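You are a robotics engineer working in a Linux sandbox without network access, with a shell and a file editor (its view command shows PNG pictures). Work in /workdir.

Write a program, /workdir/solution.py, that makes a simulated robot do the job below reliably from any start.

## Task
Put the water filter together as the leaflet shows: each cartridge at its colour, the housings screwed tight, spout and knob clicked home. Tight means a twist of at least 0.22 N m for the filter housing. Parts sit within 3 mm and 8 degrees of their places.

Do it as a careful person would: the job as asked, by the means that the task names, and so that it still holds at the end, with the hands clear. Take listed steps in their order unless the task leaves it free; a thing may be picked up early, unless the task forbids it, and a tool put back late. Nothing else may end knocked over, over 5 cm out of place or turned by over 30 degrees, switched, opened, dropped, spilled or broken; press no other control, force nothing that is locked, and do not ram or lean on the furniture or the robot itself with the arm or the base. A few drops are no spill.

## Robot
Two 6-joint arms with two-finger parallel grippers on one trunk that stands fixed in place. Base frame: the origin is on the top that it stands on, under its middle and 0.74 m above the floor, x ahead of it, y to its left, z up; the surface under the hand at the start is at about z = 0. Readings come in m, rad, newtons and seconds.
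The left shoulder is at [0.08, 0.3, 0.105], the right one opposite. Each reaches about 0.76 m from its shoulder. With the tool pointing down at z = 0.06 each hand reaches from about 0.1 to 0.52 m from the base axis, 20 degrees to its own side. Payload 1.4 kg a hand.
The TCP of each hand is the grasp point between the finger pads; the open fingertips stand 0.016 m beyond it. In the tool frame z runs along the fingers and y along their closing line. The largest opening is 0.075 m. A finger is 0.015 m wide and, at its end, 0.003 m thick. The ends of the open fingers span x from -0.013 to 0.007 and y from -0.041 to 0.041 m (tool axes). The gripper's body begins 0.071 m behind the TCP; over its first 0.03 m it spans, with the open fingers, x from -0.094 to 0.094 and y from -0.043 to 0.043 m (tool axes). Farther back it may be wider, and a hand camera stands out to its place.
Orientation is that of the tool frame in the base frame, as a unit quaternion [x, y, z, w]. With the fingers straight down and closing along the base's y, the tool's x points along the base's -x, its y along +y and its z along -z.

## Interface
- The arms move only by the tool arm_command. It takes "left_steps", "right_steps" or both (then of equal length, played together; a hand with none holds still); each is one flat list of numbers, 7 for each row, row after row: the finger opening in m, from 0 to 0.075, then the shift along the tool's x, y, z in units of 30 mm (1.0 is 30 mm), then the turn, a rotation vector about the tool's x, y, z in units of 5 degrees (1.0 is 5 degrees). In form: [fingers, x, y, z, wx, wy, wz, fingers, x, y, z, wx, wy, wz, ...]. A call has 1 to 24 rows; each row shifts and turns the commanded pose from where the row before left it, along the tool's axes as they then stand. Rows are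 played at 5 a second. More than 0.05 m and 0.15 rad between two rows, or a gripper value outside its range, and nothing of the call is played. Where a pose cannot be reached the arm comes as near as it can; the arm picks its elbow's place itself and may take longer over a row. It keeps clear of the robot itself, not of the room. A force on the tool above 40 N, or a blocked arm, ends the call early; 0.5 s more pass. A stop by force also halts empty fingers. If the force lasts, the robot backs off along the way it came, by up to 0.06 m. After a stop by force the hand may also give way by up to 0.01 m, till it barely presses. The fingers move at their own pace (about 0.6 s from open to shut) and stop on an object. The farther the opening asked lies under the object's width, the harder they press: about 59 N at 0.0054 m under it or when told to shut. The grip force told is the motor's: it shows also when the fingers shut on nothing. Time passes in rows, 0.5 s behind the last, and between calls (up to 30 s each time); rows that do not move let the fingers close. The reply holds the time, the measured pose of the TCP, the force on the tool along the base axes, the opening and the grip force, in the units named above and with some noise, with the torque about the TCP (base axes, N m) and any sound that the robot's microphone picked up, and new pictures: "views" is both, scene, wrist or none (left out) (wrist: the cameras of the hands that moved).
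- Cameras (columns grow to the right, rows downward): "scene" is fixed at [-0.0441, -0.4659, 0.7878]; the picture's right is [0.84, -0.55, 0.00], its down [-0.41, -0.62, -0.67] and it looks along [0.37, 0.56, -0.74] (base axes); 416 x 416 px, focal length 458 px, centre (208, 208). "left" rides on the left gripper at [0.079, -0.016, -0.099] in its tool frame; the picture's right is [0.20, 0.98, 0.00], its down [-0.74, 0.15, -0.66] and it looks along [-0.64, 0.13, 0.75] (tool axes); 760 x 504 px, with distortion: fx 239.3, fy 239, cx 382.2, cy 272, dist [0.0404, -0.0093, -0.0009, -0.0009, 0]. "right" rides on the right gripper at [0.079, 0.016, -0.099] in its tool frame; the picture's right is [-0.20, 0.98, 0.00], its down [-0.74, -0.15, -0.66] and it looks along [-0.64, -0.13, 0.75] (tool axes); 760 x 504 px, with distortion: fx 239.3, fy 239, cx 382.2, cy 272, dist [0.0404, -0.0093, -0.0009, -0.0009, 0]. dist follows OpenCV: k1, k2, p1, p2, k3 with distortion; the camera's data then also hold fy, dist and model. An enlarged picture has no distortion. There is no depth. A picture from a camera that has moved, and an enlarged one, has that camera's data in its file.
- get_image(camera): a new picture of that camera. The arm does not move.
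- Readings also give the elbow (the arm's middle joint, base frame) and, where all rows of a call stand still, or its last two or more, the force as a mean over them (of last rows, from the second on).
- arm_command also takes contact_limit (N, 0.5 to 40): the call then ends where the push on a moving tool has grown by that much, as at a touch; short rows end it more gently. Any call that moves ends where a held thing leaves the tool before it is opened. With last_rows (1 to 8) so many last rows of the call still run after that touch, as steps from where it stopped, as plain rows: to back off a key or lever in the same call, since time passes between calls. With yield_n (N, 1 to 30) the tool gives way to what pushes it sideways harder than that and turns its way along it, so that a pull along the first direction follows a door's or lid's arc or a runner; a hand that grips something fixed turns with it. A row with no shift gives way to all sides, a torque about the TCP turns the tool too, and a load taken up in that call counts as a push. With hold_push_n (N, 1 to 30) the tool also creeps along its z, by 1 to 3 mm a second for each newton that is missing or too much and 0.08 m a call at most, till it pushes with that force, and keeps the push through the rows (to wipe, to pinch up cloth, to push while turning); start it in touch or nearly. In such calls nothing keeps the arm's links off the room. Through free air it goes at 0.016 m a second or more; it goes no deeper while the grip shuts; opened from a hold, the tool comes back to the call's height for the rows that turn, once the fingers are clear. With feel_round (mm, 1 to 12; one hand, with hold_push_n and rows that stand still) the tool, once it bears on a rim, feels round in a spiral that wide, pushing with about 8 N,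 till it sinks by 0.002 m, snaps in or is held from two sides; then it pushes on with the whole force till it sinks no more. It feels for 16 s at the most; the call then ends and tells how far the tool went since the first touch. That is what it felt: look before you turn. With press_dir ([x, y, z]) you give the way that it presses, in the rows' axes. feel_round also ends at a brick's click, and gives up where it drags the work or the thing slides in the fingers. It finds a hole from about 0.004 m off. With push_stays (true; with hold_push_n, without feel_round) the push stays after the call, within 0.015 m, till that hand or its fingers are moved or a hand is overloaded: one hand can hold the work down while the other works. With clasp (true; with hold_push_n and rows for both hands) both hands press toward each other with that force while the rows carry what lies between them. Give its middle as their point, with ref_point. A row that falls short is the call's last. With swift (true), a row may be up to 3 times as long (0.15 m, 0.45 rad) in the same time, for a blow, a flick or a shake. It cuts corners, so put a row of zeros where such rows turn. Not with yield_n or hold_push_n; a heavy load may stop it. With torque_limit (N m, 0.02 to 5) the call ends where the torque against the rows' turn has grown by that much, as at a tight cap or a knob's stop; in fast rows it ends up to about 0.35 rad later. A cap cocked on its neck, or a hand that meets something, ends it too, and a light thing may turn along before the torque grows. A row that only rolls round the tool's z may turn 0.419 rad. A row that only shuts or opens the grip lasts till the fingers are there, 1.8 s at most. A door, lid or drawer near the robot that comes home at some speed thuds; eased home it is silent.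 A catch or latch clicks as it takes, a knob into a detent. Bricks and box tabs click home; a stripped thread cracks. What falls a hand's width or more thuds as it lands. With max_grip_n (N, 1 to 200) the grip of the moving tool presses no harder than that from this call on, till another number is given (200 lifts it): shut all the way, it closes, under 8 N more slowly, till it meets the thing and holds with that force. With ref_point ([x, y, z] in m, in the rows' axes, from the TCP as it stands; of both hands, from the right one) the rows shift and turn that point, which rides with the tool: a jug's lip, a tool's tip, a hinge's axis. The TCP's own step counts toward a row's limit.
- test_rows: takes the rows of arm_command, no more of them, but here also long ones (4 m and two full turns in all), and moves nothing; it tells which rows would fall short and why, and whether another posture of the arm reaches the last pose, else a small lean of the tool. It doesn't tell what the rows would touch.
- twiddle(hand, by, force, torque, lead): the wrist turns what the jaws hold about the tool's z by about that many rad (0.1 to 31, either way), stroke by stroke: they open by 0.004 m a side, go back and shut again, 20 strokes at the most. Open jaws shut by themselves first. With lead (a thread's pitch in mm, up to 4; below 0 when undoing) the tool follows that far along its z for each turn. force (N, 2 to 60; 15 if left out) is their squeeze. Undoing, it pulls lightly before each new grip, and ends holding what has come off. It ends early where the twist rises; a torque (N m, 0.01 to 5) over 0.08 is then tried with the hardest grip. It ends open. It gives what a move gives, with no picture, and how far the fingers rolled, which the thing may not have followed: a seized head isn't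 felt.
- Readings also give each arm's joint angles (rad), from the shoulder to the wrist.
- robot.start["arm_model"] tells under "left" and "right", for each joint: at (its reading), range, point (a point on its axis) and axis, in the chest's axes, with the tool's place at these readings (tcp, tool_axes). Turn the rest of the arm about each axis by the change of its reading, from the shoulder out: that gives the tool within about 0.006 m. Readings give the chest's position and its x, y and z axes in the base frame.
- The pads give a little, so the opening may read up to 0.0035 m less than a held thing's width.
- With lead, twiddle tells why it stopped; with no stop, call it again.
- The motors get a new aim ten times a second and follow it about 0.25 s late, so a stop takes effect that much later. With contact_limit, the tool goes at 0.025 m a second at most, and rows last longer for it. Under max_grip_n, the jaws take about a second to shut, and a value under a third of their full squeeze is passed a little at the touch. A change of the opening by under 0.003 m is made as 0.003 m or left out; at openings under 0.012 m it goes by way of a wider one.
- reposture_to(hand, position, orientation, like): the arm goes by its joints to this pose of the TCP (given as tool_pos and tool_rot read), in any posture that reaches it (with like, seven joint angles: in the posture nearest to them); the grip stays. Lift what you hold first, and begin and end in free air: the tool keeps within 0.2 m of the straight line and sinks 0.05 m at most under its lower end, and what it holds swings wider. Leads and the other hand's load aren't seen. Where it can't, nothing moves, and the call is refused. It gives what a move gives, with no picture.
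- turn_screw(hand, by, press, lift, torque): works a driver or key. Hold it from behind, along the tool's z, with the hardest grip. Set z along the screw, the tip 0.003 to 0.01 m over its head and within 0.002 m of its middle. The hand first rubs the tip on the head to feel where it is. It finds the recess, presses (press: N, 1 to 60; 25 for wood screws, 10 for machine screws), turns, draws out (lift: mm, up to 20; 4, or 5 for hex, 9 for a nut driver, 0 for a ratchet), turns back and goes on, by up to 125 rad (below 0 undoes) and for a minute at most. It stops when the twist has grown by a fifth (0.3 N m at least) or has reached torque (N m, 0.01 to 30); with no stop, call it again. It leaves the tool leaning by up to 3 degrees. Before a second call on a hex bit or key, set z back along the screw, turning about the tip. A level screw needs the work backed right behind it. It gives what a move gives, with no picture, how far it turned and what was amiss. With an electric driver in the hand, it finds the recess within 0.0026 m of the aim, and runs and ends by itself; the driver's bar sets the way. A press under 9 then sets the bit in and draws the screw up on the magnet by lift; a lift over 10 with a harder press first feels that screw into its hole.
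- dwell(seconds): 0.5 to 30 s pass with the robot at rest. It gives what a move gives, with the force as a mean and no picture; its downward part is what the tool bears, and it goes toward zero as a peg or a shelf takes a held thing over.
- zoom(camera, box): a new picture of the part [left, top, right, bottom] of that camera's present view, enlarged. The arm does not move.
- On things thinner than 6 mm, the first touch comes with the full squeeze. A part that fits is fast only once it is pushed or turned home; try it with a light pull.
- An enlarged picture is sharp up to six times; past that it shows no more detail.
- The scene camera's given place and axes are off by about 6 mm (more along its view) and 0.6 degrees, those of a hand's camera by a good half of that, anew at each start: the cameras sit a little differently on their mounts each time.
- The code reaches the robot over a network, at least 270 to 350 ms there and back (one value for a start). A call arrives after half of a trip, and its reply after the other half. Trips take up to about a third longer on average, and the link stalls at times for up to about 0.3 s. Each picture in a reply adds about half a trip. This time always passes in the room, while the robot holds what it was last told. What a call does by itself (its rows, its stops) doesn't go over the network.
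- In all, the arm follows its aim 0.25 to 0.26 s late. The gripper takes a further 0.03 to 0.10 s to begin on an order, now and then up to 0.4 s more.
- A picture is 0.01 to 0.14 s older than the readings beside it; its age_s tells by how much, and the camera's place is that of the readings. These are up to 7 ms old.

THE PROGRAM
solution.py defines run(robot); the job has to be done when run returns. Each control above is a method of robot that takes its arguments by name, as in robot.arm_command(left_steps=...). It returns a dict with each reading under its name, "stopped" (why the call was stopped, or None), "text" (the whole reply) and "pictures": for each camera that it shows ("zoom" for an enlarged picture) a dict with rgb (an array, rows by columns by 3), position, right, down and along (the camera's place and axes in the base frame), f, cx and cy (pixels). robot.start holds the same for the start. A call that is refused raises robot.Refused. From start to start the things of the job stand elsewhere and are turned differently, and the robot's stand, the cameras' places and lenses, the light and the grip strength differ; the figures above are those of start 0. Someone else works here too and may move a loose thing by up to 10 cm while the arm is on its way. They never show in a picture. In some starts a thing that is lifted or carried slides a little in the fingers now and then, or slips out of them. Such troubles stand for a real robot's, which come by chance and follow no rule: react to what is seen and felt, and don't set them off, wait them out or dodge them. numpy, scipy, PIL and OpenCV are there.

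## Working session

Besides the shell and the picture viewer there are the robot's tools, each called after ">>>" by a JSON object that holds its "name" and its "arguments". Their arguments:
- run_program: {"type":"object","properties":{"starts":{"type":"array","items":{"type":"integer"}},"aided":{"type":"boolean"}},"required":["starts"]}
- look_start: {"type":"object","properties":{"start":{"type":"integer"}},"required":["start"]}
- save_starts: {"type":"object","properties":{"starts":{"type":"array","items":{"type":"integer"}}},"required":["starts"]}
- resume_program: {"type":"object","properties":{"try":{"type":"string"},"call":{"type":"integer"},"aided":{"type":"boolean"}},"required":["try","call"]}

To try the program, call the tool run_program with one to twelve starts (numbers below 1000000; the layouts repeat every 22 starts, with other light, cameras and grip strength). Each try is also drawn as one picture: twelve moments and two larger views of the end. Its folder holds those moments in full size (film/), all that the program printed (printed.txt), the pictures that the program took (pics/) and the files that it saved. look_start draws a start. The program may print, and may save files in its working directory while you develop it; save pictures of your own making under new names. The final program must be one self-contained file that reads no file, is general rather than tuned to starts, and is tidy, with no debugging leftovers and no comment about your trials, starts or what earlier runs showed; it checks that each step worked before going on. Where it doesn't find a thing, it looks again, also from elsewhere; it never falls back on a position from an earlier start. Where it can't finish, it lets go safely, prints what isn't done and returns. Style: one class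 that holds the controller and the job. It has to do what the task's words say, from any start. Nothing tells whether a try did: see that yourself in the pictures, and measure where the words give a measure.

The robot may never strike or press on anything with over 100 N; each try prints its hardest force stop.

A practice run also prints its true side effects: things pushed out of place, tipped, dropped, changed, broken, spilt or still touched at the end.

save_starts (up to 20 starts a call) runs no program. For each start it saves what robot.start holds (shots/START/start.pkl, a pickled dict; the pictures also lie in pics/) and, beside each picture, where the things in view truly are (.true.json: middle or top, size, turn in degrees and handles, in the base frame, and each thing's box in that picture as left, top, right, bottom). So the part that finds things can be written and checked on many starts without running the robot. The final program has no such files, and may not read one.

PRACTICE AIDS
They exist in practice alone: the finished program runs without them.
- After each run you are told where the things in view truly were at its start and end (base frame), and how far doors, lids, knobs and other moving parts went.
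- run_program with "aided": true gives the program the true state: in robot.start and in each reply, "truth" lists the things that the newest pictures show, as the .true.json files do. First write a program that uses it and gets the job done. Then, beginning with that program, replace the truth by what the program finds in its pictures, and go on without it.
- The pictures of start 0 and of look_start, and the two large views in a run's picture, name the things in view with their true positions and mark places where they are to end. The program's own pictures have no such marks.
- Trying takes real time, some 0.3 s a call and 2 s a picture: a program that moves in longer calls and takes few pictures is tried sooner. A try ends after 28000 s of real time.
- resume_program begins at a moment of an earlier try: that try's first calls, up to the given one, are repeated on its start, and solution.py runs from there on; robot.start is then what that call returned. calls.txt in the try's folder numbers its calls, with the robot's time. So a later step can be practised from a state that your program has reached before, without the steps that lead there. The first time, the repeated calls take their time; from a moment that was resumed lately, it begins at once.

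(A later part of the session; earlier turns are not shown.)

View /workdir/pics/m.png

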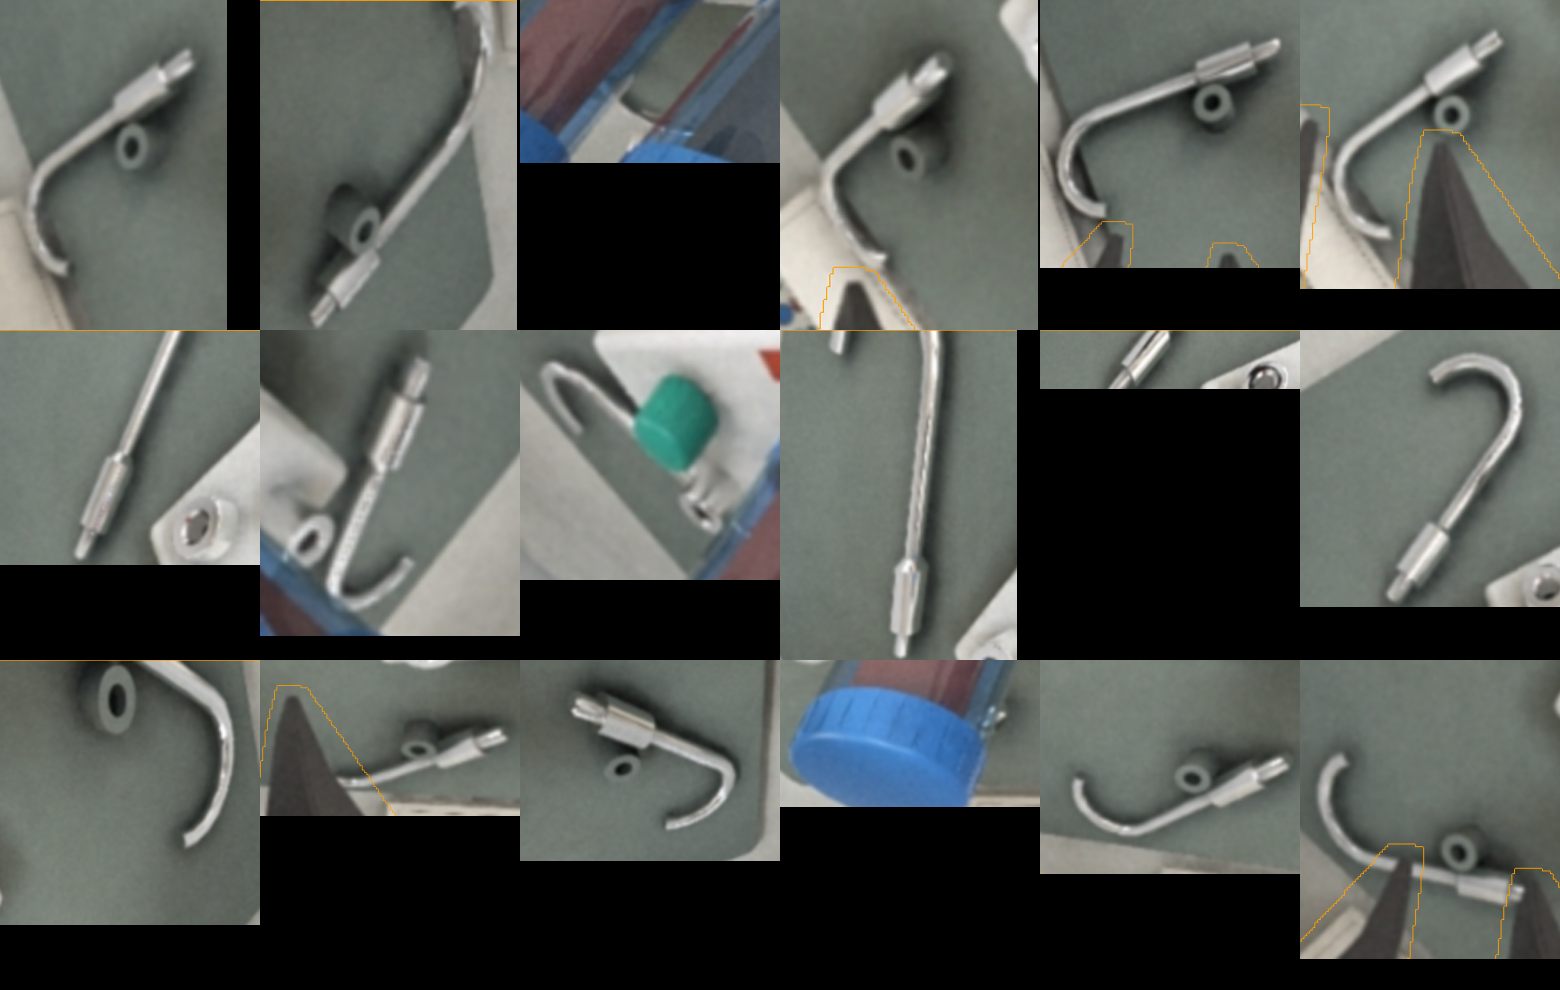

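```bash
cd /workdir/dev; ls; wc -l src/*; cat src/10_geometry.py src/20_arm.py
```

```text
__pycache__
a.py
a1.txt
a2.txt
build.py
c0.py
c1.py
c2.py
c3.py
c4.py
c5.py
c6.py
c7.py
c8.py
c9.py
cam.py
coll.py
coll1.txt
coll2.txt
d0.py
d1.py
d2.py
d3.py
dbg.txt
dv.py
e.py
ed.py
edges.py
ex.py
f0.py
f1.py
fits
found.pkl
g0.py
g1.py
g2.py
g3.py
h1.py
h2.py
h3.py
h4.py
h5.py
h6.py
h7.py
i1.py
i2.py
i3.py
i4.py
jl.py
k0.py
kin.py
m1.py
m2.py
m_a.txt
m_b.txt
main.py
mk.py
mock.py
mont.py
old.py
pl.sh
raw.py
rp.py
s0.py
s1.py
sb.sh
seals.pkl
src
src_036
src_old
sv.py
t1.py
t1.txt
t2.py
t2.txt
t3.py
t3a.txt
t3b.txt
t4.py
t5.py
t6.py
tool.py
traced.py
v0.py
v1.py
v2.py
x1.txt
xp.py
xp2.txt
xp3.txt
y1.py
y2.py
y3.py
y4.py
y5.py
y6.py
y7.py
y8.py
y9.py
z1.py
z2.py
z3.py
z4.py
z5.py
z6.py
z7.py
z8.py
z9.py
   133 src/10_geometry.py
   192 src/20_arm.py
   193 src/30_vision.py
   169 src/40_product.py
   151 src/50_finding.py
    49 src/55_grips.py
   244 src/60_motion.py
   141 src/70_looking.py
   165 src/72_parts.py
   100 src/80_plan.py
   396 src/90_job.py
  1933 total
"""Puts the three-stage water filter together with two soft, roughly calibrated arms.

Places are kept in the frame of the filter base: origin on the table under its middle, y along it
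toward the first stage, z up. The base is the landmark by which cameras and arms are calibrated.
Poses are 4x4 matrices; a part's frame lies in the middle of its lower end, z along its axis.
"""
import math
from itertools import permutations, product
from types import SimpleNamespace as Record

import cv2
import numpy as np
from scipy.spatial.transform import Rotation

X, Y, Z = np.eye(3)
ORIGIN = np.zeros(3)


# ---------------------------------------------------------------- geometry

def norm(v):
    return np.linalg.norm(v, axis=-1)


def unit(v):
    return v / np.maximum(norm(v), 1e-12)[..., None]


def dot(a, b):
    return np.sum(a * b, -1)


def turn(axis, angle=1.0):
    """Rotation matrices for the rotation vectors axis * angle."""
    v = np.asarray(axis) * np.asarray(angle)[..., None]
    size = norm(v)[..., None, None]
    k = np.cross(np.eye(3), unit(v)[..., None, :])
    return np.eye(3) + np.sin(size) * k + (1 - np.cos(size)) * (k @ k)


def frame(place=ORIGIN, axes=np.eye(3)):
    pose = np.zeros(np.broadcast_shapes(np.shape(place)[:-1], np.shape(axes)[:-2]) + (4, 4))
    pose[..., :3, :3], pose[..., :3, 3], pose[..., 3, 3] = axes, place, 1
    return pose


def inverse(pose):
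    back = np.swapaxes(pose[..., :3, :3], -1, -2)
    return frame(-(back @ pose[..., :3, 3:])[..., 0], back)


def apply(pose, points):
    return np.asarray(points) @ np.swapaxes(pose[..., :3, :3], -1, -2) + pose[..., None, :3, 3]


def shifted(pose, by):
    return frame(pose[..., :3, 3] + by, pose[..., :3, :3])


def nudged(pose, step):
    """The pose shifted by step[:3] and turned about its own origin by step[3:]."""
    return frame(pose[:3, 3] + step[..., :3], turn(step[..., 3:]) @ pose[:3, :3])


def step_between(a, b):
    return np.r_[b[:3, 3] - a[:3, 3], Rotation.from_matrix(b[:3, :3] @ a[:3, :3].T).as_rotvec()]


def subdivided(poses, count):
    """These poses with so many even steps from each to the next."""
    shares = np.arange(count)[:, None] / count
    return np.vstack([nudged(a, shares * step_between(a, b)) for a, b in zip(poses, poses[1:])] + [poses[-1:]])


def aligned(a, b):
    """The shortest rotation that takes direction a to direction b."""
    axis = np.cross(a, b)
    return turn(unit(axis) if norm(axis) > 1e-9 else X, math.atan2(norm(axis), a @ b))


def grid(*ranges):
    return np.stack(np.meshgrid(*ranges, indexing='ij'), -1).reshape(-1, len(ranges))


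def box(middle, half, axes=np.eye(3)):
    return Record(pose=frame(middle, axes), half=np.array(half, float), round=False)


def rod(a, b, radius):
    a, b = np.array(a, float), np.array(b, float)
    return Record(pose=frame((a + b) / 2, aligned(Z, unit(b - a))),
                  half=np.array([radius, radius, norm(b - a) / 2]), round=True)


def placed(pose, solids):
    return [Record(pose=pose @ s.pose, half=s.half, round=s.round) for s in solids]


def distance(points, solids, most=0.1):
    """Signed distance of each point from the nearest solid, up to the most."""
    flat = np.ascontiguousarray(points.reshape(-1, 3).T, np.float32)
    least = np.full(flat.shape[1], most, np.float32)
    low, high = flat.min(1, initial=9) - most, flat.max(1, initial=-9) + most
    for solid in solids:
        middle, axes = solid.pose[:3, 3], solid.pose[:3, :3]
        reach = abs(axes) @ solid.half
        if np.all((middle + reach > low) & (middle - reach < high)):
            x, y, z = np.abs(np.float32(axes.T) @ flat - np.float32(middle @ axes)[:, None])
            hx, hy, hz = solid.half.tolist()
            over = (np.sqrt(x * x + y * y) - hx, z - hz) if solid.round else (x - hx, y - hy, z - hz)
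            outside = np.sqrt(sum(np.maximum(o, 0) ** 2 for o in over))
            least = np.minimum(least, np.where(outside > 0, outside, np.maximum.reduce(over)))
    return least.reshape(points.shape[:-1])


def hidden(eye, points, solids, margin=0.002):
    """Which points have a solid, grown by the margin, between them and the eye."""
    result = np.zeros(len(points), bool)
    for solid in solids:
        to_solid = inverse(solid.pose)
        start = apply(to_solid, eye[None])[0]
        ray = apply(to_solid, points) - start + 1e-12
        half = solid.half + margin
        cuts = np.stack([(-half - start) / ray, (half - start) / ray])
        enter = np.maximum(cuts.min(0).max(1), 0)
        leave = np.minimum(cuts.max(0).min(1), 1 - 3 * abs(margin) / norm(ray))
        hit = enter < leave
        if solid.round:
            nearest = np.clip(-(ray[:, :2] @ start[:2]) / dot(ray[:, :2], ray[:, :2]), enter, leave)
            hit &= norm(start[:2] + nearest[:, None] * ray[:, :2]) < half[0]
        result |= hit
    return result


# ---------------------------------------------------------------- the arms

JOINT_AXES = np.array([Z, Y, Y, Y, Z, X])
JOINT_PLACES = np.array([(0, 0, 0), (0.02, 0, 0.105), (0, 0, 0.264), (0.245, 0, 0.06), (0.074, 0, 0), (0, 0, 0)])
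FLANGE = frame((0.1663, 0, -0.044), turn(Y, math.pi / 2))
LOWEST = np.array([-2.3, -1.2, -1.5359, -1.5359, -1.5359, -2.0595])
HIGHEST = np.array([2.3, 2.0595, 1.2, 1.5359, 1.5359, 2.0595])
USUAL = np.array([0, 0.2, -0.2, 1.0, 0, 0])
FRICTION = np.array([4.5, 11, 10, 6, 6, 5.5]) / 1000        # rad by which each joint trails its aim
STIFFNESS = np.array([80, 80, 80, 10, 10, 10])              # N m per rad
BACKLASH = 0.003
LINK_MASSES = np.array([0, 1.4, 1.0, 0.45, 0.4, 0.7])
LINK_MIDDLES = np.array([(0, 0, 0, 1), (0, 0, 0.132, 1), (0.1225, 0, 0.03, 1), (0.037, 0, 0, 1),
                         (0.02, 0, 0, 1), (0.075, 0, -0.005, 1)])
# Upper arm, forearm and wrist as balls of 0.048 m: their middles in the frames of those links.
ARM_BALLS = {1: [(0, 0, 0.185), (0, 0, 0.264)], 2: [(0.03, 0, 0.05), (0.1, 0, 0.055), (0.17, 0, 0.06), (0.245, 0, 0.06)],
             3: [(0.037, 0, 0), (0.074, 0, 0), (0.074, 0, 0.07)]}
WIDEST = 0.075
DOWN = turn(Y, math.pi)

# What makes an arm lie elsewhere than it reads: for each joint an offset, a gain, bending and play
# under gravity, and play against its motion; then shift and turn of the foot and of the camera.
ERROR_MEAN = np.r_[[0] * 6, 0, 6, -4, -10, -2, 0, [0] * 12, -2, [0] * 5, 0, 0, 0, 0, -15, 0, [0] * 6] / 1000
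ERROR_SPREAD = np.r_[25, 25, 25, 30, 30, 30, [10] * 6, 3, 4, 4, 15, 15, 15, [4] * 6, 2, 1, 1, 1, 2, 2,
                     15, 15, 5, 8, 9, 20, 0.7, 0.7, 0.7, 4, 4, 4] / 1000
JOINT_SCATTER = 0.002                                       # rad left unexplained by that model

# A finger's sections in the tool frame (mm): z, its far edge in x, its thickness. Its near face is x = 7.
FINGER = np.array([(16, -4, 3), (9, -10.5, 4.2), (0, -18.5, 5.8), (-11, -28, 7.7), (-20, -36, 11),
                   (-34, -49, 17), (-46, -65, 22), (-56, -96, 28), (-70, -96, 29)])
# The edges of a finger that its own camera sees as the outline (mm).
FINGER_OUTER = np.array([(6.9, 2.8, 15.9), (6.9, 5.7, -0.1), (7.1, 7.5, -11), (7.3, 10.8, -19.6),
                         (7.3, 15.4, -30.5), (7.4, 21.1, -44.2), (6.2, 25, -51.2)])
FINGER_INNER = np.array([(-3.2, 0.2, 17.1), (-10.5, 0.2, 9.2), (-18, 0.2, 0.7), (-34.2, 1.3, -17.7),
                         (-49.9, 2.3, -35.4)])


def links(q):
    """Frames of the six links and of the tool, seen from the arm's foot."""
    joints = frame(JOINT_PLACES, turn(JOINT_AXES, q))
    frames = [joints[..., 0, :, :]]
    for i in range(1, 6):
        frames.append(frames[-1] @ joints[..., i, :, :])
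    return np.stack(frames + [frames[-1] @ FLANGE], -3)


def joint_angles(tool):
    """Angles that give the tool this pose seen from the foot, and how far the elbow is still bent."""
    hand = tool @ inverse(FLANGE)
    wrist = hand[..., :3, 3]
    swing = np.arctan2(wrist[..., 1], wrist[..., 0])
    axes = turn(Z, -swing) @ hand[..., :3, :3]
    pitch = (np.arctan2(-axes[..., 2, 0], axes[..., 0, 0]) + math.pi / 2) % math.tau - math.pi / 2
    out = norm(wrist[..., :2]) - 0.02 - 0.074 * np.cos(pitch)
    up = wrist[..., 2] - 0.105 + 0.074 * np.sin(pitch)
    upper, fore, span = 0.264, math.hypot(0.245, 0.06), np.hypot(out, up)
    above = np.arccos(np.clip((upper ** 2 + span ** 2 - fore ** 2) / (2 * upper * span), -1, 1))
    below = np.arccos(np.clip((fore ** 2 + span ** 2 - upper ** 2) / (2 * fore * span), -1, 1))
    shoulder = math.pi / 2 - np.arctan2(up, out) - above
    forearm = math.atan2(0.06, 0.245) - np.arctan2(up, out) + below
    q = [swing, shoulder, forearm - shoulder, pitch - forearm, np.arcsin(np.clip(axes[..., 1, 0], -1, 1)),
         np.arctan2(-axes[..., 1, 2], axes[..., 1, 1])]
    return np.stack(q, -1), above + below


def new_arm(name):
    side = 1 if name == 'left' else -1
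    right, down = unit(np.array([0.2032 * side, 0.9791, -0.0003])), np.array([-0.7386, 0.1532 * side, -0.6565])
    along = unit(np.cross(right, down))
    mount = frame((0.079, -0.0163 * side, -0.099), np.c_[right, np.cross(along, right), along])
    foot = frame((0.06, 0.3 * side, 0))
    return Record(name=name, side=side, told_foot=foot, told_mount=mount, foot=foot, mount=mount,
                  errors=ERROR_MEAN.copy(), doubt=np.diag(ERROR_SPREAD ** 2), sightings=[],
                  local=np.zeros(6), local_q=USUAL, q=None, lag=np.zeros(6), way=np.zeros(6),
                  opening=WIDEST, width=WIDEST, held=None, in_hand=None, way_out=None, failed_at=[])


def error_terms(q, way):
    frames = links(q)[..., :6, :, :]
    moments = (frames @ LINK_MIDDLES[:, :, None])[..., :3, 0] * LINK_MASSES[:, None]
    borne = np.cumsum(LINK_MASSES[::-1])[::-1]
    lever = np.cumsum(moments[..., ::-1, :], -2)[..., ::-1, :] - borne[:, None] * frames[..., :3, 3]
    load = dot((frames[..., :3, :3] @ JOINT_AXES[:, :, None])[..., 0], np.cross(lever, -9.81 * Z))
    return np.stack([np.ones_like(q), q - USUAL, load, np.tanh(load / 0.05), way + 0 * q], -2)


def angle_errors(arm, q, way, local=True):
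    errors = np.sum(error_terms(q, way) * arm.errors[:30].reshape(5, 6), -2)
    return errors + local * arm.local * np.exp(-8 * norm(q - arm.local_q) ** 2)[..., None]


def true_foot(arm):
    return nudged(arm.foot, arm.errors[30:36])


def true_links(arm, q=None, way=None, local=True):
    """Where the links and the tool truly are at these readings."""
    q, way = arm.q if q is None else q, arm.way if way is None else way
    return true_foot(arm) @ links(q + angle_errors(arm, q, way, local))


def tool_pose(arm, q=None):
    return true_links(arm, q)[..., 6, :, :]


def readings_for(arm, tool, way=None):
    """The readings at which the tool truly has this pose, and the room (rad) left to the limits."""
    true, bend = joint_angles(inverse(true_foot(arm)) @ tool)
    q = true
    for _ in range(2):
        q = true - angle_errors(arm, q, arm.way if way is None else way)
    return q, np.minimum(np.minimum(q - LOWEST, HIGHEST - q).min(-1), bend / 2 - 0.15)


def camera_model(arm, q, way, local=False):
    """The hand camera's pose, and how it changes with the arm's errors and with its joints."""
    frames = true_links(arm, q, way, local)
    camera = frames[6] @ nudged(arm.mount, arm.errors[36:])

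    def turning(axes, about):
        return np.vstack([np.cross(axes, camera[:3, 3] - about).T, axes.T])

    by_joint = turning((frames[:6, :3, :3] @ JOINT_AXES[:, :, None])[..., 0], frames[:6, :3, 3])
    by_error = np.hstack([by_joint * term for term in error_terms(q, way)]
                         + [np.eye(6)[:, :3], turning(np.eye(3), true_foot(arm)[:3, 3]),
                            np.kron(np.eye(2), frames[6, :3, :3])])
    return camera, by_error, by_joint


def model_scatter(by_joint):
    return by_joint @ by_joint.T * JOINT_SCATTER ** 2 + np.diag([0.0003] * 3 + [0.001] * 3) ** 2


def calibrate(arm):
    """Fits the arm's errors to all its sightings of the base; the last one also corrects it locally."""
    if not arm.sightings:
        return
    for _ in range(2):
        weight = np.diag(ERROR_SPREAD ** -2.0)
        pull = weight @ (ERROR_MEAN - arm.errors)
        for seen in arm.sightings:
            camera, by_error, by_joint = camera_model(arm, seen.q, seen.way)
            soften = np.linalg.inv(np.eye(6) + seen.weight @ model_scatter(by_joint))
            miss = step_between(camera, seen.pose)
            known = soften @ seen.weight
            trust = 1.0 if seen is arm.sightings[-1] else 1 / (1 + miss @ known @ miss / 40)
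            weight += trust * by_error.T @ known @ by_error
            pull += trust * by_error.T @ (known @ miss + soften @ seen.pull)
        arm.doubt = np.linalg.inv(weight)
        arm.errors = arm.errors + arm.doubt @ pull
    seen = arm.sightings[-1]
    camera, _, by_joint = camera_model(arm, seen.q, seen.way)
    weight = by_joint.T @ seen.weight @ by_joint + np.eye(6) / (1.5 * JOINT_SCATTER) ** 2
    arm.local = np.linalg.solve(weight, by_joint.T @ (seen.weight @ step_between(camera, seen.pose) + seen.pull))
    arm.local_q = seen.q


def finger_points(opening):
    """Points (m) on the skin of the two fingers, one array for each."""
    points = [(x, y, z) for z, far, thick in FINGER for y in (0.03 * (16 - z), thick)
              for x in np.linspace(far, 7, 2 + int((7 - far) / (10 if z > -30 else 22)))]
    return [(np.array(points) / 1000 + Y * opening / 2) * [1, side, 1] for side in (1, -1)]


def hand_balls(side, opening):
    """The hand as balls (x, y, z, radius) in the tool frame."""
    lens = np.array([0.088, -0.018 * side, -0.111])
    balls = [(*p, 0) for finger in finger_points(opening) for p in finger]
    balls += [(x, y, -0.078, 0.016) for x in np.linspace(-0.082, -0.005, 5) for y in (-0.033, -0.011, 0.011, 0.033)]
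    balls += [(-0.044, 0, z, 0.034) for z in (-0.11, -0.135)] + [(*lens, 0.022)]
    balls += [(*p, 0.013) for p in np.linspace((-0.005, 0, -0.122), lens, 5)[:-1]]
    return np.array(balls)


def link_balls(frames):
    return np.concatenate([apply(frames[..., link, :, :], middles) for link, middles in ARM_BALLS.items()], -2)


def arm_solids(arm, q=None):
    frames, reach = true_links(arm, q), arm.width / 2 + 0.029
    pieces = {1: [rod((0, 0, -0.04), (0, 0, 0.304), 0.05)], 2: [rod((-0.02, 0, 0.045), (0.285, 0, 0.06), 0.05)],
              3: [rod((-0.04, 0, 0), (0.114, 0, 0), 0.05), rod((0.074, 0, 0), (0.074, 0, 0.11), 0.045)],
              6: [box((-0.044, 0, -0.07), (0.052, reach, 0.022)), rod((-0.044, 0, -0.09), (-0.044, 0, -0.2), 0.04),
                  box((-0.018, 0, -0.016), (0.028, reach - 0.012, 0.033)), box((0.05, 0, -0.114), (0.055, 0.032, 0.018))]}
    return [solid for link, solids in pieces.items() for solid in placed(frames[link], solids)]


def tool_axes(heading, tilt):
    """Fingers down, their tips leaning by the tilt toward the heading, the camera on the other side."""
    return turn(Z, heading) @ turn(Y, -np.asarray(tilt)) @ DOWN
```

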